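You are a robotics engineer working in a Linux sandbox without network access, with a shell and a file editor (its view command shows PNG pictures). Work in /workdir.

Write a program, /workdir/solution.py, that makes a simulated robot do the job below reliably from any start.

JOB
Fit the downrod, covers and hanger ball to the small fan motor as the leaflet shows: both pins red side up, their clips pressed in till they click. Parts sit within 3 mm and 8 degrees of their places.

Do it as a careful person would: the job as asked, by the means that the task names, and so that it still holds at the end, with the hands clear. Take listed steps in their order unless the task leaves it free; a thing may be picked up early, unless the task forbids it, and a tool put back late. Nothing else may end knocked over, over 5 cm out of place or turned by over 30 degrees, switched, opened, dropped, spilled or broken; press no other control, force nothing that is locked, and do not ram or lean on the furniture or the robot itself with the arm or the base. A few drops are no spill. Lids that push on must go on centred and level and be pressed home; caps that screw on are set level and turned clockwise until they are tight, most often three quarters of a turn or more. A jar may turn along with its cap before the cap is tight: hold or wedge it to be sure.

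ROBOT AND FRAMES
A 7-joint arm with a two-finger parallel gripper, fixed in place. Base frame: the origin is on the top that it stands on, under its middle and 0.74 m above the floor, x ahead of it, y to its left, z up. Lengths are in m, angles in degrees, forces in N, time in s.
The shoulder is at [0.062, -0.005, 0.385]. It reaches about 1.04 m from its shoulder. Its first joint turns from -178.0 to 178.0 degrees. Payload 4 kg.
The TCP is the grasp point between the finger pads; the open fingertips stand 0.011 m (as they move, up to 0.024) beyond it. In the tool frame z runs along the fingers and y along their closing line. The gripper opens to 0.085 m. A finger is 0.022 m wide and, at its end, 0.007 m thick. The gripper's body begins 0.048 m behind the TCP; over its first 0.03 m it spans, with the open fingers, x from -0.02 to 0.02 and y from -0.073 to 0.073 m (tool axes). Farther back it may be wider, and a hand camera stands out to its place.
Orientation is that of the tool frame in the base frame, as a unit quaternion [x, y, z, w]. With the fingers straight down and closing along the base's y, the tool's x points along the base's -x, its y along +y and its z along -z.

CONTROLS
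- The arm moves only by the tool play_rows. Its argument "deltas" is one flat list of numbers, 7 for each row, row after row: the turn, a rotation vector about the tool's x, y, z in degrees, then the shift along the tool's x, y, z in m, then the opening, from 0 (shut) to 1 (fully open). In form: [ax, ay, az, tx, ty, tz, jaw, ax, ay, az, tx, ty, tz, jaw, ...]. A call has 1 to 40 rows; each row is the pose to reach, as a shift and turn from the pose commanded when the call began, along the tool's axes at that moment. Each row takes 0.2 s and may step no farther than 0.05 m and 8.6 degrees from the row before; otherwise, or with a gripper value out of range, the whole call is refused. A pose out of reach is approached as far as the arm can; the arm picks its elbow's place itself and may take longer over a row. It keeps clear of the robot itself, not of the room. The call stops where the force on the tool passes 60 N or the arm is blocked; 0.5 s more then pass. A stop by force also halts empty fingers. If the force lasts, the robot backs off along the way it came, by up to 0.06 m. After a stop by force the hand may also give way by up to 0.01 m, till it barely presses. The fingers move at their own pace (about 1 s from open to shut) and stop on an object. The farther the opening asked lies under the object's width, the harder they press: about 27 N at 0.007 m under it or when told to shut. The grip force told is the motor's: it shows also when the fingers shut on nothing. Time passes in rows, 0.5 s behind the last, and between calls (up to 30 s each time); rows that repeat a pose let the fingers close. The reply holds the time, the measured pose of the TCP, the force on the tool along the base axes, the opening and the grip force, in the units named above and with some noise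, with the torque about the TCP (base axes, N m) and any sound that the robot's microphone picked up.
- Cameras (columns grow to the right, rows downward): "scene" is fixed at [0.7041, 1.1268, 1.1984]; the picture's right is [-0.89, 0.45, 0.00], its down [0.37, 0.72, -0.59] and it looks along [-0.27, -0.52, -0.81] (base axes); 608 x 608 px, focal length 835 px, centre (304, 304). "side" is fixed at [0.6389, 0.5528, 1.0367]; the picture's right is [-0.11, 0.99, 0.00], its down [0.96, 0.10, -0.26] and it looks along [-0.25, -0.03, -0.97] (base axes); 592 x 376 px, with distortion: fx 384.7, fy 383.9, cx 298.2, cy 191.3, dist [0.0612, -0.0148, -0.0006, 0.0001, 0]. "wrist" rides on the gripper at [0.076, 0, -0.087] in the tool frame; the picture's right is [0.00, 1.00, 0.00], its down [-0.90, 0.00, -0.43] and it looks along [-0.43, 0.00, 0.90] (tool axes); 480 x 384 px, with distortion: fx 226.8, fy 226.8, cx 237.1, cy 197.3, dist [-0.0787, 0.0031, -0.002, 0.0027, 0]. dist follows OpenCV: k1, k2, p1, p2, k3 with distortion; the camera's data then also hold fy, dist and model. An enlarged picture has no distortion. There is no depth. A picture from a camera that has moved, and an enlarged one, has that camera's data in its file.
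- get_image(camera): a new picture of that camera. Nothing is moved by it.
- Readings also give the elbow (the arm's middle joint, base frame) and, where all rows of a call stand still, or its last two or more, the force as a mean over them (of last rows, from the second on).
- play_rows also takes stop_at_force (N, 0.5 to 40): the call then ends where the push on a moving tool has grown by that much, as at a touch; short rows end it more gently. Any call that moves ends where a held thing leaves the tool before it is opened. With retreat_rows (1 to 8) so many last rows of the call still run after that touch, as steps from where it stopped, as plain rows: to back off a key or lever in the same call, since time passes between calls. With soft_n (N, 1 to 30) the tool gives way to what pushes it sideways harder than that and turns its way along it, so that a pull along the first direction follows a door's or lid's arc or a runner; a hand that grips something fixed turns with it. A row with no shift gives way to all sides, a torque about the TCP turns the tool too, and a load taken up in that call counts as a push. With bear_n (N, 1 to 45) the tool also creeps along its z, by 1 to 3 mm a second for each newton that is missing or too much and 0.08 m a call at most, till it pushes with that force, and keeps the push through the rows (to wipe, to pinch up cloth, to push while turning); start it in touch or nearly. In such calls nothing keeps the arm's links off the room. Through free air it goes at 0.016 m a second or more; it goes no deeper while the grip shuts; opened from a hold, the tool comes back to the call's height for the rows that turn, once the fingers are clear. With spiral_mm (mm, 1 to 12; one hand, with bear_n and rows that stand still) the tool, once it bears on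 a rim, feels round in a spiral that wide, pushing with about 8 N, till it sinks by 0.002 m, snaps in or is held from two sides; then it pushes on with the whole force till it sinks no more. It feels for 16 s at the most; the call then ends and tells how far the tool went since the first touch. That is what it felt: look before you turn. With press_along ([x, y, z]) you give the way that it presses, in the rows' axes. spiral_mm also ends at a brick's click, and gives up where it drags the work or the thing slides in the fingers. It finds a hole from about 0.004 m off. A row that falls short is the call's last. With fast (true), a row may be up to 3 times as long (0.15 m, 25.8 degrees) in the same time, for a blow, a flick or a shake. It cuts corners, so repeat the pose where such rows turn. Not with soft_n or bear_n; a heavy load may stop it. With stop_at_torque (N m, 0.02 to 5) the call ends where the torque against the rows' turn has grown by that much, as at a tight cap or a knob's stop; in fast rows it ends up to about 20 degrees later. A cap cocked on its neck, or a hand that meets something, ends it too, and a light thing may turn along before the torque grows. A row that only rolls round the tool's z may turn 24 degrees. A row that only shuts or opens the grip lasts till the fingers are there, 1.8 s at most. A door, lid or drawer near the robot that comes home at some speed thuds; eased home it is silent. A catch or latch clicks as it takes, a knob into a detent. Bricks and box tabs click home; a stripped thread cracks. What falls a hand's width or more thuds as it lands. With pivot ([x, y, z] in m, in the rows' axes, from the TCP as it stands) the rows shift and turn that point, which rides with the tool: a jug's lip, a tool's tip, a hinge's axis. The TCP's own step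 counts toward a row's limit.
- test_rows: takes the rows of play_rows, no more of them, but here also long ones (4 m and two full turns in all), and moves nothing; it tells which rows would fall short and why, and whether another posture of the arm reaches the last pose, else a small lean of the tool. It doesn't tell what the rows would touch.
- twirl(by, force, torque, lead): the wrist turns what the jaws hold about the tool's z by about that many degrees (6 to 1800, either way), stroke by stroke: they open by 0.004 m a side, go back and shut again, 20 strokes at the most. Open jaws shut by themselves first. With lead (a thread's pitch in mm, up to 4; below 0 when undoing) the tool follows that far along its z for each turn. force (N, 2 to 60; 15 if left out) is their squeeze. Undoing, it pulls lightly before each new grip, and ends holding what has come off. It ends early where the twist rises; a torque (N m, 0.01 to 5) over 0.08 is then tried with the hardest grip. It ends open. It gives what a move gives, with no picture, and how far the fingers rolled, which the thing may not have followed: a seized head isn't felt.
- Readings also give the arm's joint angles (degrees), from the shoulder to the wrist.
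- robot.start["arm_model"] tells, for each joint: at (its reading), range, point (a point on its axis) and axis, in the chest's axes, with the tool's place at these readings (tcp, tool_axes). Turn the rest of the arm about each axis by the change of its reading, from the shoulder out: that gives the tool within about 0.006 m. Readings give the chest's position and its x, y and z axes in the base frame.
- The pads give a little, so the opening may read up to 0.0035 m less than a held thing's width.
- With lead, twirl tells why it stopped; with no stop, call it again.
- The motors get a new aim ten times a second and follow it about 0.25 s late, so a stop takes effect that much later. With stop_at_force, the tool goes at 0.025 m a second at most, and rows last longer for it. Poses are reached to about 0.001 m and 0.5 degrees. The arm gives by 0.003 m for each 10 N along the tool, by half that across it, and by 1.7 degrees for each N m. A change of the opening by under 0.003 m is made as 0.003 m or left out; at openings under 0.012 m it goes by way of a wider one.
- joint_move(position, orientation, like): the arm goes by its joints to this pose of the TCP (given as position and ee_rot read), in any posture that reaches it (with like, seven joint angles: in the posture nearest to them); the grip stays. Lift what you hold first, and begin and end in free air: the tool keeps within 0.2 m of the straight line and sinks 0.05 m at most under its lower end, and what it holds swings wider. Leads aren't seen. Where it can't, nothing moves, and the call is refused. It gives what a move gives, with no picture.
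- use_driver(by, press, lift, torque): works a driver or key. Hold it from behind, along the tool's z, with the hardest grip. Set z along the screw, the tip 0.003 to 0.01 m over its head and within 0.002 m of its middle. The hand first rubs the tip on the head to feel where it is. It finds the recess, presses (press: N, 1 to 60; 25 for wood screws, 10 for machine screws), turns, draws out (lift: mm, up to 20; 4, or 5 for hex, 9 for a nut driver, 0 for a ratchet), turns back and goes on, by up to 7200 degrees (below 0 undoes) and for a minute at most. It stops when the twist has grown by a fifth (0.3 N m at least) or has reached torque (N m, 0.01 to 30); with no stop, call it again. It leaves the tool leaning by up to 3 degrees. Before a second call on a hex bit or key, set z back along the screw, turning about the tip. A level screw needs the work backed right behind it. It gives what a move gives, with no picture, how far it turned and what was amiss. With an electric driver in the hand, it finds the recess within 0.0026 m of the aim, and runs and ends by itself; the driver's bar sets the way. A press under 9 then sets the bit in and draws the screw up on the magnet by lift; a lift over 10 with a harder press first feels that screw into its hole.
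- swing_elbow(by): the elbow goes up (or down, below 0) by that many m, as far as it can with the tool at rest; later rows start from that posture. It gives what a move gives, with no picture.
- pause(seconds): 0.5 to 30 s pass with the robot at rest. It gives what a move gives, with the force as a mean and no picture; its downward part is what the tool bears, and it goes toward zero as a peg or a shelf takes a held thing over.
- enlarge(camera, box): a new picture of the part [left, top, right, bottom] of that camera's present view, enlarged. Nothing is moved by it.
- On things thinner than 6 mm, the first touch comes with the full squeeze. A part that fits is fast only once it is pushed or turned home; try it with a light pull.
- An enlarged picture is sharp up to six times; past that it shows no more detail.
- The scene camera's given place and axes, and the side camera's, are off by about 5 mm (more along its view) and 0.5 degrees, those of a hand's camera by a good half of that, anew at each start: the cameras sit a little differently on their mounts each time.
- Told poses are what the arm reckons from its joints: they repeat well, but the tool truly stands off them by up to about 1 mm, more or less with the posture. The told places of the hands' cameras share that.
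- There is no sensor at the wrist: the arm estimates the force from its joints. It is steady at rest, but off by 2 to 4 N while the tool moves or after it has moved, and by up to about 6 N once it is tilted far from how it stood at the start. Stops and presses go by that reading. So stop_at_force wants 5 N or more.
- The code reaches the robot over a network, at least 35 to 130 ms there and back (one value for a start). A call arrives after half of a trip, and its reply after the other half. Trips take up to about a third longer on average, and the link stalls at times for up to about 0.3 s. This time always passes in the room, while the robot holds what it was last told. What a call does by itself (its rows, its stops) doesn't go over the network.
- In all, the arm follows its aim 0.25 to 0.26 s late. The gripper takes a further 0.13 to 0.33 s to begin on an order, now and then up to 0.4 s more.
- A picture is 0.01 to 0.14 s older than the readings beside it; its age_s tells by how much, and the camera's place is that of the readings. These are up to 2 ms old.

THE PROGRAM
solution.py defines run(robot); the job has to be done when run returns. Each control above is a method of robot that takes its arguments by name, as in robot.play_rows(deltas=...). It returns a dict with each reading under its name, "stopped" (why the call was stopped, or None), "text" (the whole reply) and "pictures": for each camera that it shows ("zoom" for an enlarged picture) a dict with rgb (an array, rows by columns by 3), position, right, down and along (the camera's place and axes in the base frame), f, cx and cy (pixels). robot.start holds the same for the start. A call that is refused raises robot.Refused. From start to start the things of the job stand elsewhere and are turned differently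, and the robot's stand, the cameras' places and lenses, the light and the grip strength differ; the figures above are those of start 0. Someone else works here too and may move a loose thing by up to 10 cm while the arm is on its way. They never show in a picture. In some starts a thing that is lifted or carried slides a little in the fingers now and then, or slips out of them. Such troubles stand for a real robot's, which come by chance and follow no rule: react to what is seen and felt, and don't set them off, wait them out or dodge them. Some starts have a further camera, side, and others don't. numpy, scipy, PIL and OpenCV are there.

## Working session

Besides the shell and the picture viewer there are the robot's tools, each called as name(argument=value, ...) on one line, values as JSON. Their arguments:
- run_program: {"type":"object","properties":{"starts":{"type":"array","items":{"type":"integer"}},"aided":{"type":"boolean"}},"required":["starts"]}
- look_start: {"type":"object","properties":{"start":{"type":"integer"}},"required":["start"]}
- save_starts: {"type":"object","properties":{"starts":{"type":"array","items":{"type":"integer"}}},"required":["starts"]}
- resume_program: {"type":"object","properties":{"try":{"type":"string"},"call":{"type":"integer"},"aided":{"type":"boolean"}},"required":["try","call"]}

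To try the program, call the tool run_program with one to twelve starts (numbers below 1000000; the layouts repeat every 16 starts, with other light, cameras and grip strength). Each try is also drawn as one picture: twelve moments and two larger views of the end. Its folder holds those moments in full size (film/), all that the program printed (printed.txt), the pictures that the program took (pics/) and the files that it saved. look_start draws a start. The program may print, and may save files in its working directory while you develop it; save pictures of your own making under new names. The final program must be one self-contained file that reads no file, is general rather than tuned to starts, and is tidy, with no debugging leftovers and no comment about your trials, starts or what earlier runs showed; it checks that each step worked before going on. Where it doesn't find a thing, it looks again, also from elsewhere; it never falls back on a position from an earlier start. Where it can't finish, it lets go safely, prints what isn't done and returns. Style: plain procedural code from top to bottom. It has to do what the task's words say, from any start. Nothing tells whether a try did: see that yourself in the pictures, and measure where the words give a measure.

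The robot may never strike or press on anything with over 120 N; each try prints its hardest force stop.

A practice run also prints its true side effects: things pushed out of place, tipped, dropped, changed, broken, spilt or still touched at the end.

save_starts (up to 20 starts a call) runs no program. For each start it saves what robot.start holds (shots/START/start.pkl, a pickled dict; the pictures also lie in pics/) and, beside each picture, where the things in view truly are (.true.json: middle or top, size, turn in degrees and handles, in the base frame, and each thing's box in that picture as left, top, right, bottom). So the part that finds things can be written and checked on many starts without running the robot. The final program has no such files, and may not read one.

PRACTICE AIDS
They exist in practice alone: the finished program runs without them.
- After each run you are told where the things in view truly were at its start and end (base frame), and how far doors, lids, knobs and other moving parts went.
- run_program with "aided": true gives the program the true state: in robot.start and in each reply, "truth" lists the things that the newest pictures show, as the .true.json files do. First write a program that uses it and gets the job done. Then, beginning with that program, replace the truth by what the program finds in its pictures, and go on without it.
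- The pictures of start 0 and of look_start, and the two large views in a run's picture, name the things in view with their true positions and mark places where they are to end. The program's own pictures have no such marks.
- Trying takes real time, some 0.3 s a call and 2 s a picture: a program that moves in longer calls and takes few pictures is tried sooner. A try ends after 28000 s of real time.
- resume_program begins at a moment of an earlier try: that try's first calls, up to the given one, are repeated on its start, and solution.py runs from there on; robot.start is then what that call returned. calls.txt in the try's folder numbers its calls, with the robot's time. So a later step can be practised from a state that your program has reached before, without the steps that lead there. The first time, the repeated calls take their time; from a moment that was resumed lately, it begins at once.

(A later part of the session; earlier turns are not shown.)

```bash
cd /workdir && cat src/a_head.py src/d_arm.py
```

```text
"""Fits the downrod, pins, clips, covers and hanger ball to the fan motor.

Lengths are in mm, angles in degrees, poses are 4 x 4 matrices in the base frame.
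The kit frame has its origin on the table under the motor's axis, x along the
coupling's cross hole towards the downrod's holder and y towards the leaflet.
Parts are measured by fitting their outlines to the edges in enlarged pictures.
"""
from contextlib import suppress
from functools import cache
from itertools import islice, product

import cv2
import numpy as np
from scipy.linalg import block_diag
from scipy.spatial.transform import Rotation

X, Y, Z = np.eye(3)
FULL_OPENING = 85.0
BOARD_TOP = 9.0
ROD_HOLDER = (175, 65)
CLIP_BLOCKS = ((-145, -112), (-205, -112))
ROD_LENGTH = 152.0
LOWER_HOLE = 107.0     # height of the coupling's cross hole
BALL_HOLE = 32.0       # height of the ball's cross hole over its foot
SLEEVE = 16.0          # outer radius of the coupling and of the ball's neck
PIN_LENGTH = 43.2      # from the head to the tip
PIN_HOLE = 36.55       # from the head to the hole for the clip
WIRE = 1.4
LOOP_TOP = np.array([0, 3.3, 41.0])   # where the fingertips bear on a clip
OVER_LOOSE_PARTS = 105.0

rig = {}      # the robot, its last reading, the pose last commanded, the cameras' corrections
things = {}   # what has been found, by name


class Trouble(Exception):
    """A step did not work."""


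class Impasse(Trouble):
    """Trying the step again would not help."""


# ---------------------------------------------------------------- poses

def unit(v):
    return v / np.maximum(np.linalg.norm(v, axis=-1, keepdims=True), 1e-9)


def shift(x, y=None, z=None):
    T = np.eye(4)
    T[:3, 3] = x if y is None else (x, y, z)
    return T


def turn(axis, degrees=1.0):
    T = np.eye(4)
    T[:3, :3] = cv2.Rodrigues(np.radians(degrees) * np.asarray(axis, float))[0]
    return T


def inverse(T):
    return np.linalg.inv(T)


def carry(T, points):
    return np.asarray(points, float) @ T[:3, :3].T + T[:3, 3]


def turn_vector(T):
    return Rotation.from_matrix(T[:3, :3]).as_rotvec(degrees=True)


def turned_about(T, point, rotation):
    return shift(point) @ rotation @ shift(-np.asarray(point)) @ T


def angle_between(a, b):
    return float(np.degrees(np.arccos(np.clip(unit(a) @ unit(b), -1, 1))))


def aligning(a, b):
    """The least turn that brings direction a onto b."""
    return turn(unit(np.cross(a, b)), angle_between(a, b))


def heading(v):
    return float(np.degrees(np.arctan2(v[1], v[0])))


def wrapped(degrees, period=360.0):
    return (degrees + period / 2) % period - period / 2


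def apart(A, B):
    """Distance and angle between two poses."""
    D = inverse(A) @ B
    return float(np.linalg.norm(D[:3, 3])), float(np.linalg.norm(turn_vector(D)))


def hand_turn(azimuth, lean=0.0):
    """Fingers down with the camera towards the azimuth; the hand leans that way too, or away if lean < 0."""
    return turn(Z, azimuth) @ turn(Y, lean) @ turn(X, 180)


# ---------------------------------------------------------------- the arm's postures and clearance

def chain(joints):
    """The tool's pose, and each joint's point and axis, at these joint angles."""
    arm, T = rig["arm"], np.eye(4)
    points, axes = [], []
    for point, axis, change in zip(arm["points"], arm["axes"], joints - arm["at"]):
        points.append(carry(T, point))
        axes.append(T[:3, :3] @ axis)
        step = turn(axis, change)
        step[:3, 3] = point - step[:3, :3] @ point
        T = T @ step
    return T @ arm["tool"], np.array(points), np.array(axes)


def beyond_range(joints, margin):
    low, high = rig["arm"]["range"].T
    return joints - np.clip(joints, low + margin, high - margin)


def settle(goal, joints, limits=1.0):
    """Joint angles near the given ones that reach the goal, elbow up and off the joints' ends; None if there are none."""
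    for _ in range(40):
        T, points, axes = chain(joints)
        miss = np.r_[T[:3, 3] - goal[:3, 3], 5 * turn_vector(T @ inverse(goal))]
        over = beyond_range(joints, np.array([25, 3, 25, 6, 25, 10, 25]))
        J = np.vstack([np.radians(np.cross(axes, T[:3, 3] - points)).T, 5 * axes.T,
                       0.02 * np.eye(7)[2], 0.1 * limits * np.diag(over != 0), 0.03 * np.eye(7)])
        step = np.linalg.lstsq(J, -np.r_[miss, 0.02 * joints[2], 0.1 * limits * over, np.zeros(7)], rcond=None)[0]
        joints = joints + step * min(1.0, 20 / (np.abs(step).max() + 1e-9))
        if np.abs(step).max() < 0.3:
            break
    return joints if np.linalg.norm(miss) < 4 and not (limits and beyond_range(joints, 2.5).any()) else None


def stretch(T):
    """How far the wrist is from the shoulder with the tool at T."""
    return float(np.linalg.norm(carry(T, rig["arm"]["wrist"]) - rig["arm"]["points"][1]))


def in_reach(T, spare=6.0):
    return 0.37 * rig["arm"]["span"] < stretch(T) < rig["arm"]["span"] - spare


def postures(goal, near):
    """The postures that reach the goal, the easiest first."""
    if not in_reach(goal, 2.0):
        return []
    outward = heading(carry(goal, rig["arm"]["wrist"]) - rig["arm"]["points"][0])
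    plain = settle(goal, np.array([outward, 40, 0, 80, 5, 50, wrapped(heading(goal[:3, 0]) - outward)]), limits=0)
    if plain is None:
        return []
    found = []
    for seed in (wrapped(plain), wrapped(plain * [1, 1, 1, 1, 1, -1, 1] + [0, 0, 0, 0, 180, 0, 180])):
        others = [seed - 360 * np.sign(seed[k]) * np.eye(7)[k] for k in (4, 6) if abs(seed[k]) > 150]
        found += [q for q in (settle(goal, s) for s in [seed] + others) if q is not None and arm_clearance(q) > 0]
    return sorted(found, key=lambda q: 2 * abs(q[2]) + 0.4 * abs(q[4]) + 0.6 * np.abs(q - near).max())


def kit():
    return things["board"]["T"]


def room_clearance(points):
    """How far points of the kit frame are from the leaflet, the wiring boxes beside the board and the wall."""
    x, y, z = points.T
    leaflet = np.max([np.abs(x) - 265, z - 270, 0.87 * (140 - y) + 0.5 * z], axis=0)
    return np.min([leaflet, np.max([405 - x, 40 - y, z - 45], axis=0), 470 - y], axis=0)


def clearance(points, without=()):
    """The least distance from these points to what stands on the table."""
    if "motor" not in things:
        return float(points[:, 2].min() - 240)
    least = min(room_clearance(carry(inverse(kit()), points)).min(), STAND["distance"](points).min())
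    if "table" not in without:
        least = min(least, points[:, 2].min())
    for name, thing in things.items():
        if name not in without and not thing["held"] and not thing.get("lost"):
            middle, radius = thing["shape"]["bound"]
            near = points[np.linalg.norm(points - carry(thing["T"], middle), axis=1) < radius + max(least, 0)]
            if len(near):
                least = min(least, thing["shape"]["distance"](carry(inverse(thing["T"]), near)).min())
    return float(least)


def links(joints, count):
    """Points along the middle of the upper arm, the forearm and the wrist."""
    T, points, _ = chain(joints)
    corners = [points[1], points[3], points[5], carry(T, [0, 0, -180])]
    return np.vstack([np.linspace(a, b, count) for a, b in zip(corners, corners[1:])])


def arm_clearance(joints):
    return clearance(links(joints, 6)) - 50


def hand_points(width):
    """Points all over the hand and what it holds, in the tool frame."""
    load = [carry(t["T"], t["shape"]["skin"]) for t in things.values() if t["held"]]
    return np.vstack([hand_shape(width)["skin"]] + load)


# ---------------------------------------------------------------- moving

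def take_reading(reply):
    T = shift(1000 * np.asarray(reply["position"]))
    T[:3, :3] = Rotation.from_quat(reply["ee_rot"]).as_matrix()
    rig.update(tool=T, width=1000 * reply["width"], joints=np.array(reply["joint angles"], float),
               force=np.array(reply["force"], float), still=False)
    rig["heard"] = rig.get("heard", "") + str(reply.get("heard") or "")
    return reply


def set_up(robot):
    start, model = robot.start, robot.start["arm_model"]
    things.clear()
    rig.clear()
    take_reading(start)
    chest = shift(1000 * np.asarray(start["chest position"]))
    chest[:3, :3] = np.transpose(start["chest axes"])
    tool = shift(1000 * np.asarray(model["tcp"]))
    tool[:3, :3] = Rotation.from_matrix(np.transpose(model["tool_axes"])).as_matrix()
    tool = chest @ tool
    points = carry(chest, 1000 * np.asarray(model["point"]))
    rig["arm"] = dict(points=points, axes=unit(np.asarray(model["axis"]) @ chest[:3, :3].T), tool=tool,
                      at=np.array(model["at"]), range=np.array(model["range"], float), wrist=carry(inverse(tool), points[5]),
                      span=np.linalg.norm(points[3] - points[1]) + np.linalg.norm(points[5] - points[3]))
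    rig["arm"]["range"][1, 0] = -6.0   # farther back the upper arm comes near the pole
    rig.update(robot=robot, aim=tool.copy(), opening=FULL_OPENING, drift=np.eye(4), still=True,
               cameras=start["pictures"], mount=inverse(tool) @ camera_pose(start["pictures"]["wrist"]),
               lens=dict(wrist=estimate(np.eye(4), [3, 3, 4, 0.3, 0.3, 0.3]),
                         scene=estimate(np.eye(4), [5, 5, 10, 0.5, 0.5, 0.5])))


def held():
    return next((name for name, thing in things.items() if thing["held"]), None)


def check_grip(reply):
    """Notices when the held part is no longer between the fingers."""
    name = held()
    if name and ("left the tool" in str(reply["stopped"]) or rig["width"] < max(0.5, things[name]["gripped"] - 4)):
        things[name].update(T=rig["tool"] @ things[name]["T"], held=False, lost=True)
        raise Trouble(f"the {name} slipped out of the fingers")


def steps_through(poses, pace):
    """Steps of pace mm that lead from the first pose straight through the others."""
    steps = []
    for last, goal in zip(poses, poses[1:]):
        D = inverse(last) @ goal
        count = int(max(np.linalg.norm(D[:3, 3]) / pace, np.linalg.norm(turn_vector(D)) / min(7.0, 2 * pace))) + 1
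        steps += [last @ shift(D[:3, 3] * k / count) @ turn(turn_vector(D), k / count) for k in range(1, count + 1)]
    return steps


def rows_of(poses):
    offsets = [inverse(rig["aim"]) @ T for T in poses]
    return [float(v) for D in offsets for v in (*turn_vector(D), *D[:3, 3] / 1000, rig["opening"] / FULL_OPENING)]


def glide(*goals, pace=25.0, dwell=0, **how):
    """Moves in straight lines through the goals. Returns why the move stopped early, or None."""
    steps = steps_through([rig["aim"], *goals], pace) + [goals[-1]] * dwell
    for first in range(0, len(steps), 40):
        poses = steps[first:first + 40]
        reply = take_reading(rig["robot"].play_rows(deltas=rows_of(poses), **how))
        distance, angle = apart(rig["tool"], poses[-1])
        stopped = reply["stopped"] or ("it fell short" if distance > 20 or angle > 6 else None)
        rig["aim"] = (rig["tool"] if stopped or "bear_n" in how else poses[-1]).copy()
        check_grip(reply)
        if stopped:
            return stopped
    return None


def set_jaws(opening):
    """Orders an opening for the empty hand and waits for the fingers."""
    before, rig["opening"] = rig["width"], opening
    if abs(before - opening) > 1:
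        glide(rig["aim"])
    for _ in range(3):
        if opening > before + 2 and abs(rig["width"] - opening) > 1.5:
            glide(rig["aim"], dwell=2)


def raised(T, height):
    """T lifted by so much, and drawn in or pushed out as far as the arm's reach asks."""
    T = shift(0, 0, height) @ T
    outward = unit((carry(T, rig["arm"]["wrist"]) - rig["arm"]["points"][1]) * [1, 1, 0])
    for _ in range(20 if height else 0):
        if not in_reach(T):
            T = shift(outward * (5 if stretch(T) < 0.6 * rig["arm"]["span"] else -5)) @ T
    return T


def joint_path(first, last, step):
    return np.linspace(first, last, int(np.abs(last - first).max() / step) + 4)


def swing_is_clear(first, last, points):
    """Whether turning all joints evenly from one posture to the other keeps clear and near the straight line."""
    path = joint_path(first, last, 3)
    poses = [chain(q)[0] for q in path]
    track = np.array([T[:3, 3] for T in poses])
    line = np.linspace(track[0], track[-1], 20)
    if np.linalg.norm(track[:, None] - line, axis=2).min(axis=1).max() > 170:
        return False
    if track[:, 2].min() < min(track[0, 2], track[-1, 2]) - 40:
        return False
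    if np.ptp(track[:, :2], axis=0).max() > 80 and min(carry(T, points)[:, 2].min() for T in poses) < OVER_LOOSE_PARTS:
        return False
    arm_room = min(0.0, arm_clearance(first) - 1)
    for T, q in zip(poses, path):
        from_ends = min(sum(apart(T, end)) for end in (poses[0], poses[-1]))
        if clearance(carry(T, points)) < min(18, 8 + from_ends / 5) or arm_clearance(q) < arm_room:
            return False
    return True


def climb(T, joints, level, points):
    """Poses from T up to this level, the hand getting more upright if it has to, and the last posture; None if barred."""
    height = level - T[2, 3]
    if height <= 0:
        return [T], joints
    room, erect = min(3.0, clearance(carry(T, points)) - 0.5), turn_vector(aligning(T[:3, 2], -Z))
    for share in (0, 0.4, 0.8):
        poses = [T, raised(T, min(40.0, 0.4 * height)), raised(turned_about(T, T[:3, 3], turn(erect, share)), height)]
        end = settle_near(poses[-1], joints)
        if end is not None and not beyond_range(end, 2).any() and all(
                clearance(carry(step, points)) > room for step in steps_through(poses, 15)):
            return poses, end
    return None


def routes(goal):
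    """Ways to the goal: the poses to rise through, the postures to swing through and the poses to come down through."""
    points, ends, climbs = hand_points(rig["width"]), postures(goal, rig["joints"]), {}
    for rank, hops in sorted(product(range(len(ends)), (1, 2, 3)), key=lambda pair: 1.5 * pair[0] + pair[1]):
        for level in (0, *range(130, 431, 30)):
            for T, joints in (rig["aim"], rig["joints"]), (goal, ends[rank]):
                if (level, *joints) not in climbs:
                    climbs[level, *joints] = climb(T, joints, level, points)
            up, down = climbs[level, *rig["joints"]], climbs[level, *ends[rank]]
            stops = np.linspace(up[1], down[1], hops + 1) if up and down else []
            if len(stops) and all(swing_is_clear(p, q, points) for p, q in zip(stops, stops[1:])):
                yield up[0][1:], [(chain(q)[0], q) for q in stops[1:-1]] + [(down[0][-1], down[1])], down[0][-2::-1]
                break


def settle_near(goal, joints):
    """The posture in which a short straight move from these joint angles ends."""
    for _ in range(14):
        T, points, axes = chain(joints)
        miss, over = np.r_[T[:3, 3] - goal[:3, 3], 5 * turn_vector(T @ inverse(goal))], beyond_range(joints, 4)
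        J = np.vstack([np.radians(np.cross(axes, T[:3, 3] - points)).T, 5 * axes.T, np.diag(over != 0), 0.3 * np.eye(7)])
        step = np.linalg.lstsq(J, -np.r_[miss, over, np.zeros(7)], rcond=None)[0]
        joints = joints + step * min(1.0, 12 / (np.abs(step).max() + 1e-9))
    return joints if np.linalg.norm(miss) < 5 else None


def swing(T, joints):
    """Turns the joints to this pose and posture; if that is refused, goes by rows or in halves. Returns whether the arm could."""
    robot = rig["robot"]
    try:
        reply = take_reading(robot.joint_move(position=(T[:3, 3] / 1000).tolist(), like=joints.tolist(),
                                              orientation=Rotation.from_matrix(T[:3, :3]).as_quat().tolist()))
        rig["aim"] = T.copy() if apart(rig["tool"], T)[0] < 5 else rig["tool"].copy()
        check_grip(reply)
        stopped = reply["stopped"]
    except robot.Refused:
        poses = [chain(q)[0] for q in joint_path(rig["joints"], joints, 12)[1:-1]] + [T]
        if "fall short" in robot.test_rows(deltas=rows_of(poses))["text"]:
            half, before = (joints - rig["joints"]) / 2, rig["joints"]
            if np.abs(half).max() < 30 or not swing(chain(before + half)[0], before + half):
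                return False
            return np.abs(before + half - rig["joints"]).max() < 25 and swing(T, joints)
        stopped = glide(*poses)
    rig["drift"] = np.eye(4)
    if stopped:
        raise Trouble("the arm was stopped on its way")
    return True


def stand_tall():
    """Lifts the hand high and turns it upright. Returns whether that changed anything."""
    points = hand_points(rig["width"])
    up = climb(rig["aim"], rig["joints"], 350, points)
    if up is None:
        return False
    top = up[0][-1]
    upright = raised(turned_about(top, top[:3, 3], aligning(top[:3, 2], -Z)), 20)
    if sum(apart(upright, rig["aim"])) < 30 or any(clearance(carry(T, points)) < 15 for T in steps_through([top, upright], 15)):
        return False
    glide(*up[0][1:], upright)
    return True


def travel(goal):
    """Goes to the goal over everything that stands on the table; where there is no way, from higher up."""
    for _ in range(6):
        start = rig["aim"]
        for up, hops, down in routes(goal):
            if up:
                glide(*up)
            if all(swing(T, joints) for T, joints in hops):
                if down:
                    glide(*down)
                if apart(goal, rig["tool"])[0] < 6:
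                    return
            if rig["aim"] is not start:
                break
        else:
            if not stand_tall():
                break
    raise Trouble("the arm found no clear way")


# ---------------------------------------------------------------- taking pictures

def come_to_rest():
    if not rig["still"]:
        check_grip(take_reading(rig["robot"].pause(seconds=0.6)))
        rig["still"] = True


def snapshot(camera):
    come_to_rest()
    return make_view(rig["robot"].get_image(camera=camera)["pictures"][camera], camera)


def enlargement(camera, box):
    come_to_rest()
    return rig["robot"].enlarge(camera=camera, box=[int(v) for v in np.round(box)])["pictures"]["zoom"]


def close_up(camera, point, size):
    """An enlarged view that takes in about size mm around a point."""
    come_to_rest()
    whole = rig["cameras"][camera]
    told = rig["tool"] @ rig["mount"] if camera == "wrist" else camera_pose(whole)
    local = carry(inverse(told @ rig["lens"][camera]["T"]), point)
    flat = np.clip(local[:2] / max(local[2], 1.0), -1.3, 1.3)
    bend = whole["dist"][0] if whole.get("dist") is not None else 0.0
    frame = np.array(whole["rgb"].shape[1::-1], float)
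    half = frame / 2 * np.clip(size * whole["f"] / max(local[2], 1.0) / frame[1], 1 / 6, 0.9)
    middle = np.clip(whole["f"] * flat * (1 + bend * flat @ flat) + [whole["cx"], whole["cy"]], half, frame - half)
    view = make_view(enlargement(camera, np.r_[middle - half, middle + half]), camera)
    if camera == "wrist":
        rig["tool"] = view["tool"].copy()
    return view


def mosaic():
    """One sharp view of all that the wrist camera sees beyond the fingers, put together from four enlargements."""
    frame = np.tile(rig["cameras"]["wrist"]["rgb"].shape[1::-1], 2)
    pictures = [enlargement("wrist", frame * [u, v, u + 0.37, v + 0.37]) for u in (0.15, 0.48) for v in (0, 0.33)]
    f = pictures[0]["f"]
    starts = np.array([(-p["cx"] * f / p["f"], -p["cy"] * f / p["f"]) for p in pictures])
    ends = starts + [frame[:2] * f / p["f"] for p in pictures]
    corner = np.sort(starts, axis=0)[1]
    size = tuple((np.sort(ends, axis=0)[-2] - corner).astype(int).tolist())
    total, weights = 0.0, 0.0
    for picture, start in zip(pictures, starts):
        k, rgb = f / picture["f"], np.ascontiguousarray(picture["rgb"])
        into = np.c_[k * np.eye(2), start - corner + (k - 1) / 2]
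        ramps = [np.minimum(np.arange(n), np.arange(n)[::-1]).clip(0, 25) ** 2 + 1.0 for n in rgb.shape[:2]]
        weight = cv2.warpAffine(np.outer(*ramps).astype(np.float32), into, size)[..., None] + 1e-6
        total = total + weight * cv2.warpAffine(rgb, into, size, borderMode=cv2.BORDER_REPLICATE)
        weights = weights + weight
    return make_view(dict(pictures[0], rgb=total / weights + 0.5, cx=-corner[0], cy=-corner[1]), "wrist")


def looking_at(point, azimuth, lean, distance):
    """The tool's pose that puts the point in the middle of the wrist picture."""
    return shift(point) @ hand_turn(azimuth, lean) @ shift(-carry(rig["mount"], [0, 0, distance]))


def can_stand(T, room, width=None, without=()):
    points = carry(T, hand_points(rig["width"] if width is None else width))
    return in_reach(T) and clearance(points, without) > room and bool(postures(T, rig["joints"]))


def look_from(point, azimuth, lean, distance):
    """Brings the wrist camera to look at the point, as nearly from the given side as the arm and the room allow."""
    options = [(abs(a) / 3 + abs(b) + c / 3, a, b, c) for a in range(-180, 180, 15)
               for b in range(-50, 41, 10) for c in (0, 30, 70, 120, 180) if abs(lean + b) <= 56]
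    poses = (looking_at(point, azimuth + a, lean + b, distance + c) for _, a, b, c in sorted(options))
    for T in islice((T for T in poses if can_stand(T, 22)), 0, 60, 20):
        with suppress(Trouble):
            return travel(T)
    raise Trouble("the camera can't be brought there")
```

```bash
cd /workdir && cat src/e_plan.py; cat t/trace.py t/stress.py t/mock.py t/full.py
```

```text
# ---------------------------------------------------------------- choosing grips

# How a part may rest on a level top, as turns about its y: first as it is needed, then ever farther from that.
TILTS = dict(rod=(0, 90), pin=(-6.6, 90), clip=(0, 90, -90), cover=(0, 96.5), ring=(0,), canopy=(0, 51, 180), ball=(0, 103, 180))


def kind(name):
    return name.split()[-1]


def grounded(part, T):
    """The part turned as T turns it, with its middle over the origin and its lowest point level with that."""
    middle = carry(T, SHAPES[part]["bound"][0])
    return shift(-middle[0], -middle[1], -carry(T, SHAPES[part]["skin"])[:, 2].min()) @ T


def rests(part):
    return [grounded(part, turn(Y, tilt)) for tilt in TILTS[part]]


def grip(rotation, point, across, depth, width, opening, cost=0.0, makeshift=False):
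    """A way to hold a part: the point, in the part's frame, lies so far across the pads and so deep between them.

    A makeshift grip only serves to bring the part to a better place."""
    pinch = np.array([across, 0, fingertip(width) - depth])
    return dict(T=shift(point) @ rotation @ shift(-pinch), pinch=pinch, width=width, opening=opening, cost=cost,
                makeshift=makeshift, tight=False)


def present_grip(name):
    """The grip in which the held part is seen to be."""
    return dict(things[name]["way"], T=inverse(things[name]["T"]), slack=1.0)


def head_grip(roll, side, lean, depth, skew=0, outward=0.0):
    """By two sides of a pin's head, the pads ending flush with it or so much farther out."""
    flush = 11 - (5 - depth * np.sin(np.radians(lean))) / np.cos(np.radians(lean))
    return grip(turn(X, roll) @ hand_turn(90 - 90 * side + skew, side * lean), (5.5 + outward, 0, 0), -side * flush * (lean >= 0),
                depth, (14 if roll % 180 else 12) + abs(skew) / 11, 24 + abs(skew) / 8,
                abs(lean) / 4 - 4 * depth + 5 * abs(skew) + 10 * outward, skew != 0)


def pin_grips():
    """By two sides of the head; by the head's ends, over the shank; or by the shank."""
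    ways = []
    for roll, side in product((0, 90, 180, 270), (1, -1)):
        for lean, depth, skew in product((-45, -35, -25, -12, 0, 10, 18, 25, 35, 50), (3, 1.5, 0, -1.5), (0, -25, 25)):
            ways.append(head_grip(roll, side, lean, depth, skew))
        for lean, across in product((0, 15, 25, 35, 45, 55, 65), (-9, -6, -1, 1, 6, 9)):
            ways.append(grip(turn(X, roll + (90 - lean if roll % 180 else lean)) @ hand_turn(90 * side), (5.5, 0, 0), across,
                             -4.3 if lean == 45 else -3.7, 11, 22, 20 + abs(lean - 40) / 2 + abs(across), True))
        for lean, low in product((-35, -45, -55), (-2.5, -1.5)):
            ways.append(grip(turn(X, roll) @ hand_turn(90 - 90 * side, side * lean), carry(turn(X, roll), (-21, 0, low)),
                             -11 * side, 0, 6, 20, 60 + low))
    for roll, side, lean, along, depth in product(range(0, 360, 15), (1, -1), (-40, -20, 0, 20, 40), (-14, -22, -32), (3, 1.2)):
        ways.append(grip(turn(X, roll) @ hand_turn(90 - 90 * side, side * lean), (along, 0, 0), 8 * side * np.sign(lean),
                         depth, 6, 16, 130 + abs(lean) / 2 - along - 5 * depth, True))
    return ways


def rolling_grips():
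    """By the outer end of the head of a pin in its hole, which leaves room to roll the hand with it.

    Such a pin can't pop out, so the pads need not be square to the head."""
    ways = []
    for aslant, lean, roll, side in product((0, 15, -15, 30, -30), (18, 25, 10, 35), (0, 90, 180, 270), (1, -1)):
        way = head_grip(roll, side, lean, 2.5, outward=3.5)
        ways.append(dict(way, T=turn(X, aslant) @ way["T"], width=way["width"] + abs(aslant) / 12, opening=21 + abs(aslant) / 10,
                         cost=way["cost"] + 3 * abs(aslant)))
    return ways


def clip_grips():
    """By the faces of the loop, with a corner of the pads, from the side to which it bulges."""
    ways = []
    for side, lean, y, z in product((1, -1), (0, 12, 25, 32, 40), (-6, -2, 1, 2.5, 3.5, 4.5, 5.5), (27, 29, 31, 32.5, 34)):
        way = grip(hand_turn(90 * side, side * lean), (0, y, z), -11 * side, 0, WIRE, 13)
        across, _, along = carry(inverse(way["T"]), SHAPES["clip"]["lines"][:, :3]).T
        ways.append(dict(way, cost=40 - np.sum((np.abs(across) < 11) & (along < fingertip(WIRE)))))
    return ways


def loop_pinches():
    """Ways to come down round the outer part of a clip's loop, for which there is room even beside the rod."""
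    return [grip(hand_turn(90 * side, side * lean), (0, y, 33), -11 * side, 0, 7, 7.5, 10 * y + lean / 3)
            for y, lean, side in product((4.5, 5.5, 6.5), (12, 25, 32, 40), (1, -1))]


def fingertip_presses():
    """Ways to set the fingertips astride the top of a clip's loop: a narrow gap holds it without wedging it round."""
    return [grip(hand_turn(90 + 90 * side, side * lean), LOOP_TOP, -across * side, 0, 4, 4, 3 * lean + across + 6 * (side < 0))
            for lean, across, side in product((0, 4, 7, 10, 14), (0, 4, 7), (1, -1))]


@cache
def grips(part):
    """The ways to hold a part, the best first. Tight ones, for want of room, open less and go nearer to things."""
    around, steep, across = range(0, 360, 15), (-55, -45, -35, 35, 45), (-115, -90, -65, 65, 90, 115)
    if part == "rod":
        ways = [grip(hand_turn(a, lean), (0, 0, 136), 0, 12, 21.3, 40, abs(lean) + abs(wrapped(a, 180)) / 3)
                for a in around for lean in (0, -12, -24)]
        ways += [grip(hand_turn(a, lean), (0, 0, 128), 0, 1.5, 21.3, 36, 90) for a in range(0, 360, 5) for lean in steep]
        ways += [grip(hand_turn(a, lean), (0, 0, 76), 0, 3, 21.3, 36, 150, True) for a in range(0, 360, 10) for lean in across]
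    elif part == "ball":
        ways = [grip(hand_turn(a, lean), (0, 0, 41), 0, 11, 32, 50, abs(lean)) for a in around for lean in (0, -12, -24)]
        ways += [grip(hand_turn(a, lean), (0, 0, 39), 0, 6, 32, 50, 40 + abs(lean)) for a in around for lean in steep]
        ways += [grip(hand_turn(a, lean), (0, 0, 17), 0, 4, 45.5, 64, 200, True) for a in around for lean in (-135, -145, 135, 145)]
        ways += [grip(hand_turn(a, lean), (0, 0, 33), 0, 5, 32, 50, 150, True) for a in around for lean in across]
    elif part == "cover":
        ways = [grip(hand_turn(a, lean), (0, 0, 74.5), -4, 8, 36, 56, abs(lean + 42)) for a in around for lean in (-42, -50)]
        ways += [grip(hand_turn(a, lean), (0, 0, 75), 0, 5, 36, 56, 150, True) for a in around for lean in across]
    elif part == "ring":
        ways = [grip(hand_turn(a, lean), (0, 0, 2), -10.5, 0.5, 58, 76, abs(lean + 44)) for a in around for lean in (-44, -52)]
    elif part == "canopy":
        ways = [grip(turn(Z, a) @ turn(Y, 16) @ hand_turn(side, lean), carry(turn(Z, a), (56.5, 0, 45)), 0, 7, 3.8, 20, abs(lean))
                for a in around for side in (90, 270) for lean in (0, -15)]
    elif part == "clip":
        ways = clip_grips()
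    else:
        ways = pin_grips()
    ways += [dict(way, opening=way["width"] + 6, cost=way["cost"] + 250, tight=True) for way in ways if part != "clip"]
    return sorted(ways, key=lambda way: way["cost"])


def floor_distance(part, T):
    """How far a part at T is off the board and the table; below zero, how deep it is in them."""
    points = carry(inverse(kit()) @ T, SHAPES[part]["skin"])
    return float(min(SHAPES["board"]["distance"](points).min(), points[:, 2].min()))


def hand_room(T, width, without):
    return clearance(carry(T, hand_shape(width)["skin"]), without)


def points_down(T):
    return T[2, 2] < -0.45


def above(T, height):
    """The tool's pose from which it comes down on T in the plane of its pads."""
    return shift(height * unit(Z - T[2, 1] * T[:3, 1])) @ T


def awkwardness(T):
    found = postures(T, rig["joints"])
    return min((abs(q[2]) + 0.15 * abs(q[4]) + 0.15 * abs(q[6]) + 2 * max(0, 25 - q[3]) + np.abs(beyond_range(q, 15)).sum()
                for q in found), default=np.inf)


def cost_of_taking(name, way, pose, margin=0.0):
    """How awkward it is for the open hand to come down on the part at this pose; infinite if it can't."""
    T = pose @ way["T"]
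    if not (points_down(T) and in_reach(T, 6 + 3 * margin) and in_reach(above(T, 45), 6 + 3 * margin)):
        return np.inf
    gap, margin = floor_distance(kind(name), pose), margin - 0.6 * way["tight"]
    T = shift(0, 0, -gap * (abs(gap) < 2.5)) @ T   # a part that seems all but to touch the floor does
    clear = (min(hand_room(T, w, [name]) for w in (way["width"], way["opening"])) > 1.0 + margin
             and hand_room(T, way["opening"], [name, "board", "table"]) > 2.5 + margin
             and all(hand_room(above(T, h), way["opening"], [name]) > 4 + 3 * min(margin, 0) for h in (15, 30, 50, 80, 120, 170)))
    return way["cost"] + max(awkwardness(T), awkwardness(above(T, 45))) if clear else np.inf


def cheapest(options, cost, tries):
    """The first few options whose cost is finite, as pairs of cost and option, the cheapest first."""
    rated = ((c, option) for option in options if np.isfinite(c := cost(option)))
    return sorted(islice(rated, tries), key=lambda pair: pair[0])


def cost_of_fitting(name, way, goal, known):
    """How awkward it is to bring the part through the goal's poses with this grip; infinite if it can't be done."""
    tools, slack = [pose @ way["T"] for pose in goal["poses"]], way.get("slack", 0.0)
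    key = tuple(np.round(tools[0].ravel(), 2))
    if key not in known:
        clear = not way["makeshift"] and all(points_down(T) and in_reach(T, 6 - 3 * slack) for T in tools)
        clear = clear and all(hand_room(T, way["width"], [name]) > 0.6 - slack for T in tools)
        clear = clear and hand_room(tools[0], way["width"] + 3.5, [name]) > -0.7 - slack
        known[key] = max(awkwardness(T) for T in tools) if clear else np.inf
    return goal["cost"] + known[key]


def is_vacant(name, T):
    """Whether nothing else is known to be where this part would be."""
    column = carry(T, SHAPES[kind(name)]["bound"][0]) + np.outer(range(-8, 9, 4), Z)
    return clearance(column, [name, "board", "table", "holders"]) > 2


def holder_poses(name):
    """The poses that the part would have in the kit's holders for it, as far as these are empty."""
    poses = dict(rod=[shift(*ROD_HOLDER, BOARD_TOP) @ turn(Z, 25)], clip=[shift(x, y - 2.4, 13.7) for x, y in CLIP_BLOCKS])
    return [kit() @ T for T in poses.get(kind(name), []) if is_vacant(name, kit() @ T)]


def free_spots(name):
    """Open places on the board, in easy reach, the roomiest first."""
    spots = []
    for x, y in product(range(-320, 321, 20), range(-140, 81, 20)):
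        spot = carry(kit(), [x, y, BOARD_TOP])
        room = clearance(spot[None] + [0, 0, 12], [name, "board", "table"])
        far = np.linalg.norm((spot - rig["arm"]["points"][0])[:2]) / rig["arm"]["span"]
        if room > things[name]["shape"]["bound"][1] + 8:
            way_there = np.linalg.norm(spot - pose_of(name)[:3, 3])
            spots.append((min(room, 90) - 300 * max(0, abs(far - 0.72) - 0.1) - 0.05 * way_there, spot))
    apart_spots = []
    for _, spot in sorted(spots, key=lambda pair: -pair[0]):
        if all(np.linalg.norm(spot - other) > 55 for other in apart_spots):
            apart_spots.append(spot)
    return apart_spots


def places(name, rest):
    """For each spot, the poses in which the part may be laid down so. An upright rod or clip goes into its holder."""
    if kind(name) == "clip" and rest[2, 2] > 0.999:
        return [[T, turned_about(T, carry(T, [0, 2.4, 0]), turn(Z, 180))] for T in holder_poses(name)]
    spots = [T[:3, 3] for T in holder_poses(name) if rest[2, 2] > 0.999] + free_spots(name)[:8]
    return [[shift(spot) @ turn(Z, yaw) @ rest for yaw in range(0, 360, 20)] for spot in spots]


def clears_floor(part, rest, way):
    T = rest @ way["T"]
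    return points_down(T) and (part == "clip" or carry(T, hand_shape(way["opening"])["skin"])[:, 2].min() > 0.4)


def plan_taking(name, goals, relay=True, more_ways=()):
    """A grip and the goal that it leads to; or, failing that, a grip and a place to lay the part down first.

    A held part keeps its grip. Returns None if there is no plan."""
    part, pose, known = kind(name), pose_of(name), {}
    ways = sorted([*grips(part), *more_ways], key=lambda way: way["cost"])

    def best_goal(way):
        return min(((cost_of_fitting(name, way, goal, known), goal) for goal in goals), key=lambda pair: pair[0])

    def taking(at, rest, tries):
        """The grips that can take the part at a pose and then fit it or, given a rest, lay it down so."""
        in_hand = at is pose and things[name]["held"]

        def cost(way):
            if not points_down(at @ way["T"]) or rest is not None and not clears_floor(part, rest, way):
                return np.inf
            onward = best_goal(way)[0] if rest is None else 0.0
            return onward if in_hand or np.isinf(onward) else onward + cost_of_taking(name, way, at)
        return cheapest([present_grip(name)] if in_hand else ways, cost, tries)

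    for _, way in taking(pose, None, 24):
        return way, best_goal(way)[1], None
    if not relay or not any(np.isfinite(best_goal(way)[0]) for way in ways):
        return None
    upright, *fallen = rests(part)[:1 if part in ("rod", "clip") else 2]
    steps = [(upright, None), (grounded(part, pose), upright)]
    for rest, next_rest in steps + [step for T in fallen for step in ((T, upright), (grounded(part, pose), T))]:
        firsts = taking(pose, rest, 40)
        for poses in places(name, rest) if firsts else []:
            plans = []
            for place in poses:
                for cost, (first, way) in cheapest(firsts, lambda f: cost_of_taking(name, f[1], place, -0.8), 1):
                    plans += [(first + cost + onward, way, place) for onward, _ in taking(place, next_rest, 1)]
            if plans:
                _, way, place = min(plans, key=lambda plan: plan[0])
                return way, None, place
    return None




# ======== development tracing
import pickle, time, traceback
np.set_printoptions(precision=1, suppress=True, linewidth=200)
_log = [None]; _n = [0]; _t0 = time.time()
def log(*a):
    if _log[0] is None: _log[0] = open('log.txt', 'a', buffering=1)
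    print(*a, file=_log[0])
def pose_text(T):
    return '%s %s' % (np.round(T[:3, 3], 1), np.round(Rotation.from_matrix(T[:3, :3]).as_euler('ZYX', degrees=True), 1))
def in_kit(T):
    return inverse(kit()) @ T if 'motor' in things else T
class Traced:
    def __init__(s, robot): s.r = robot; s.start = robot.start; s.Refused = robot.Refused; s.n = 0
    def __getattr__(s, name):
        def call(**k):
            extra = {a: b for a, b in k.items() if a not in ('deltas', 'position', 'orientation', 'like')}
            try: r = getattr(s.r, name)(**k)
            except s.Refused as e:
                log('  REFUSED', name, e, np.round(k.get('like', 0))); raise
            s.n += 1
            if 'position' in r:
                T = shift(1000 * np.array(r['position'])); T[:3, :3] = Rotation.from_quat(r['ee_rot']).as_matrix()
                known = ('stopped', 'text', 't', 'position', 'ee_rot', 'force', 'wrist_torque', 'width', 'grasp_force', 'joint angles', 'elbow', "joints allow a turn about the tool's z of", 'chest position', 'chest axes', 'truth', 'pictures')
                log(' #%d' % s.n, name[:5], extra or '', 't', r['t'], pose_text(in_kit(T)), 'F', in_kit(np.eye(4))[:3, :3] @ r['force'], 'w', round(r['width'] * 1000, 1), ('STOP ' + r['stopped'][11:50]) if r['stopped'] else '', {a: b for a, b in r.items() if a not in known and a != 'mean force' and not a.startswith('stopped')} or '', np.round(r['joint angles']).astype(int) if name == 'joint_move' else '')
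            else: log(' #%d' % s.n, name, k.get('camera', r['text'][:200]))
            if 'truth' in r: rig['truth'] = r['truth']
            return r
        return call
_make_view = make_view
def make_view(picture, camera):
    v = _make_view(picture, camera); _n[0] += 1; v['id'] = _n[0]
    with open('view%03d.pkl' % _n[0], 'wb') as f:
        pickle.dump(dict(picture={k: (cv2.imencode('.png', np.asarray(x).astype(np.uint8))[1] if k == 'rgb' else x) for k, x in picture.items()}, camera=camera, joints=rig['joints'], arm=rig['arm'], tool=rig['tool'], width=rig['width'], mount=rig['mount'], drift=rig['drift'], call=getattr(rig['robot'], 'n', 0),
                         lens={k: l['T'] for k, l in rig['lens'].items()}, things={k: (t['T'], t['held']) for k, t in things.items()}, truth=rig.get('truth')), f)
    log('   view', _n[0], camera)
    return v

def checkpoint(label):
    n = rig['robot'].n
    state = dict(rig={k: v for k, v in rig.items() if k != 'robot' and not isinstance(k, tuple)}, things={k: {a: b for a, b in t.items() if a != 'shape'} for k, t in things.items()}, n=n, view=_n[0])
    pickle.dump(state, open('state%03d.pkl' % n, 'wb')); log('==== checkpoint', label, 'call', n)
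def restore(robot, run, n):
    state = pickle.load(open('/workdir/runs/%s/state%03d.pkl' % (run, n), 'rb'))
    rig.clear(); things.clear(); rig.update(state['rig'], robot=Traced(robot)); rig['robot'].n = state['n']; _n[0] = state['view']
    for k, t in state['things'].items(): things[k] = dict(t, shape=SHAPES[k.split()[-1]])
    log('restored', run, n, 'off by', np.array(robot.start['position']) * 1000 - rig['tool'][:3, 3] if 'position' in robot.start else '')

def _wrap(name, after):
    f = globals()[name]
    def g(*a, **k):
        t = time.process_time(); before = {n: th['T'] for n, th in things.items()}
        r = f(*a, **k)
        try: after(r, before, time.process_time() - t, *a, **k)
        except Exception as e: log('trace hook failed', name, repr(e))
        return r
    globals()[name] = g
_last = {}
_wrap('fit', lambda r, b, t, *a, **k: _last.update(found=r.round(2).tolist()))
def _obs(r, before, t, views, free, fixed=()):
    log('OBSERVE', 'ok' if r > SEEN else 'BAD', free, list(fixed), '%.2f' % r, _last['found'][:2], 'drift', pose_text(rig['drift']))
    for n in free:
        m = ''
        if n in SEATS and SEATS[n][0] in things and misfit(n)[1] < 40: m = 'misfit %s' % np.round(misfit(n), 1)
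        log('     ', n, 'change', pose_text(inverse(before[n]) @ things[n]['T']), 'now', pose_text(in_kit(pose_of(n))), m)
_wrap('observe', _obs)
def _lik(r, before, t, views, name, guesses, resting=False):
    log('LIKELIEST', name, 'of', len(guesses), 'q %.2f colour %.2f' % r[:2], pose_text(inverse(things[name]['T']) @ r[2]['T'] if r[2]['held'] else in_kit(r[2]['T'])), 'cpu %.0f' % t)
_wrap('likeliest', _lik)
_wrap('recognise', lambda r, b, t, name, T, fallen=None: log('RECOGNISE', name, r, fallen, pose_text(in_kit(T)), 'cpu %.0f' % t))
_wrap('finds_it_slid', lambda r, b, t, name: log('SLID?', name, r))
_wrap('stations_of', lambda r, b, t, name: log('STATIONS', name, np.round(r[:2]).tolist()) if 'clip' in name else None)
_wrap('shows_clip', lambda r, b, t, name, s: log('shows', s[0], r))
def _plan(r, before, t, name, goals, *a, **k):
    log('PLAN', name, 'cpu %.0f' % t, None if r is None else (pose_text(r[0]['T']), 'w %.0f cost %.0f' % (r[0]['width'], r[0]['cost']), 'place ' + pose_text(in_kit(r[2])) if r[2] is not None else 'direct short %.0f roll %.0f' % (r[1]['short'], r[1]['roll'])))
_wrap('plan_taking', _plan)
_wrap('calibrate', lambda *a: log('CALIBRATE', _last['found'], pose_text(rig['lens']['wrist']['T'])))
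_wrap('calibrate_scene_camera', lambda *a: log('SCENE', _last['found'], pose_text(rig['lens']['scene']['T'])))
_wrap('survey', lambda *a: checkpoint('survey'))
def _done(r, b, t, name):
    log('DONE', name, np.round(misfit(name), 1), pose_text(in_kit(pose_of(name)))); rig['done'] = rig.get('done', []) + [name]; checkpoint(name)
_wrap('fit_part', _done)
def _announce(name):
    f = globals()[name]
    def g(*a, **k):
        log('>>', name, *[x for x in a if isinstance(x, (str, float, int))]); return f(*a, **k)
    globals()[name] = g
for _f in ('pick', 'lift', 'lay_down', 'bring_in', 'slide_home', 'click_home', 'let_go', 'recover', 'put_aside', 'inspect_pin', 'find_hole', 'press_down', 'roll_upright', 'stand_tall', 'search'): _announce(_f)
def _trouble(self, *a): log('TROUBLE', *a); Exception.__init__(self, *a)
Trouble.__init__ = _trouble
import os, json
_start = int(os.getcwd().split('start')[-1]); _todo = json.load(open('/workdir/stress.json')).get(str(_start), {})
log('STRESS', _todo)
def true_clips():
    seen = set()
    for cam in ('wrist', 'scene'):
        for t in rig['robot'].get_image(camera=cam).get('truth', []):
            c = carry(inverse(kit()), 1000 * np.array(t['centre']))
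            if any(k in t['name'] for k in ('clip', 'pin')) and np.hypot(*c[:2]) < 60 and tuple(c) not in seen:
                seen.add(tuple(c)); log('TRUE', t['name'], c, 'yaw %.1f' % wrapped(t['yaw'] - heading(kit()[:3, 0])), 'tilt', t.get('tilt'))
_press_down = press_down
def press_down(name, line, length, most):
    if most == 32 and _todo.pop('weak ' + name, None): log('INJECT weak'); most = 4
    return _press_down(name, line, length, most)
_let_go = let_go
def let_go(name):
    hurt = False
    if 'clicked' in things[name] and 'yaw ' + name in _todo:
        log('INJECT yaw'); hurt = True
        glide(turned_about(rig['aim'], pose_of(name)[:3, 3], turn(Z, _todo.pop('yaw ' + name))), pace=1, stop_at_force=6)
    if is_entered(name) and 'roll ' + name in _todo:
        log('INJECT roll'); hurt = True
        push(name, 4, 10); roll_by(name, _todo.pop('roll ' + name)); push(name, 0.5, 6)
    _let_go(name)
    if hurt: things[name]['T'] = seat_of(name)
    if kind(name) in ('pin', 'clip') and is_entered(name): true_clips()
_travel = travel
def travel(goal):
    name = held()
    if name and 'drop ' + name in _todo:
        up = _todo.pop('drop ' + name); log('INJECT drop')
        glide(raised(rig['aim'], up))
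        rig['robot'].play_rows(deltas=[0, 0, 0, 0, 0, 0, min(1, (rig['width'] + 14) / 85)])
        glide(rig['aim'], dwell=4)
    return _travel(goal)
_wrap('press_from_above', lambda *a: true_clips())
_announce('press_from_above'); _announce('square_up')
_run = run
def run(robot):
    try: _run(Traced(robot))
    except Exception:
        log(traceback.format_exc()); print(traceback.format_exc()[-400:])
    log('END real', int(time.time() - _t0))
# kinematic dry run of the whole job on true layouts: perfect vision, joint_move always follows `like`
import sys,time,core
from dev import *
class Mock:
    class Refused(Exception): pass
    def reply(s,T,q,w=None):
        s.T,s.q=T,q
        return {'position':T[:3,3]/1000,'ee_rot':Rotation.from_matrix(T[:3,:3]).as_quat(),'width':s.w/1000,'joint angles':q,'force':[0,0,0],'stopped':None,'heard':'snap'}
    def joint_move(s,position,like,orientation):
        T=shift(np.array(position)*1000); T[:3,:3]=Rotation.from_quat(orientation).as_matrix(); q=np.array(like)
        P=[chain(x)[0] for x in np.linspace(s.q,q,12)]
        s.notes.append((max(p[2,3] for p in P),max(p[2,2] for p in P),np.abs(q-s.q).max(),held(),np.round(q).astype(int)))
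        return s.reply(T,q)
    def play_rows(s,deltas,**k):
        T0,q=s.T,s.q
        for r in np.reshape(deltas,(-1,7)):
            T=T0@shift(r[3:6]*1000)@turn(r[:3]); q2=settle_near(T,q)
            if q2 is None or beyond_range(q2,-0.5).any(): s.bad.append((s.step,None if q2 is None else np.round(q2).astype(int)))
            q=q if q2 is None else q2
            if s.step in SEATS:
                w1=max(r[6]*85,s.hold)
                c=min(hand_room(T,w,[s.step]) for w in np.linspace(s.w,w1,1 if abs(w1-s.w)<1 else 8))
                if c<s.least.get(s.step,(9,))[0]: s.least[s.step]=(round(c,1),sys._getframe(2).f_code.co_name,sys._getframe(3).f_code.co_name)
        s.w=max(r[6]*85,s.hold)
        return s.reply(T,q)
    def pause(s,seconds): return s.reply(s.T,s.q)
core.observe=lambda *a,**k: 0.9
core.both_cameras=lambda *a: [None,None]
core.likeliest=lambda v,n,g,**k:(0,0,g[0])
core.best_fit=lambda *a,**k:(0.9,[])
core.recognise=lambda *a,**k: True
_share=core.share_in_sight
core.share_in_sight=lambda v,n: 1.0 if v is None else _share(v,n)
_st=core.stations_of
def st(name):
    r=_st(name)
    if 'clip' in name and r[0][2]!=44: print('   ',name,'station',r[0],core.shows_clip(name,[s for s in r if s[0]<0]),'cam',np.round(carry(inverse(kit()),camera_pose(rig['cameras']['scene'])[:3,3])))
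    if name=='ball': print('    ball stations',len(r))
    return r
core.stations_of=st
_pt=core.plan_taking
def pt_(name,goals,*a):
    r=_pt(name,goals,*a)
    if r and (r[2] is not None or r[1]['short']): print('   ',name,'relay' if r[2] is not None else 'short',pt(inverse(kit())@r[2]) if r[2] is not None else '',('makeshift' if r[0]['makeshift'] else ''),'w %.0f'%r[0]['width'],pt(r[0]['T']))
    return r
core.plan_taking=pt_
_pick=core.pick
def pick(name,way):
    m=rig['robot']; m.hold=0; m.next=way['width']; return _pick(name,way)
core.pick=pick
_sj=core.set_jaws
def sj(o):
    m=rig['robot']
    if sys._getframe(1).f_code.co_name=='_pick' or sys._getframe(1).f_code.co_name=='pick': m.hold=m.next
    _sj(o)
core.set_jaws=sj
def click_home(name): push(name,0,5); things[name]['clicked']=True
core.click_home=click_home
for n in map(int,sys.argv[1:]):
    world(n); m=Mock(); m.T,m.q,m.w,m.hold,m.notes,m.bad=rig['tool'],rig['joints'],85,0,[],[]; rig['robot']=m; m.least={}
    for a,b in (('pin 1','lower pin'),('pin 2','upper pin'),('clip 1','lower clip'),('clip 2','upper clip')): things[b]=things.pop(a)
    t=time.process_time(); print("layout",n,flush=True)
    try:
        m.step='over'; over(-230,-50)
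        for name in SEATS:
            m.step=name; m.notes=[]; fit_part(name)
            for z,up,dq,h,q in m.notes:
                if up>-0.2 or dq>250 or (h and z>450): print('   ',name,'held' if h else 'free','z %.0f up %.2f dq %.0f'%(z,up,dq),q)
    except Trouble as e: print('   FAILED',name,e)
    print('   least',{k:v for k,v in m.least.items() if v[0]<1})
    seen=set(); print('   bad',[b for b in m.bad if not (b[0] in seen or seen.add(b[0]))],'cpu %.0f'%(time.process_time()-t),flush=True)
_run = run
def run(robot):
    try: _run(Traced(robot))
    except Exception:
        log(traceback.format_exc()); print(traceback.format_exc()[-400:])
    log('END real', int(time.time() - _t0))
```

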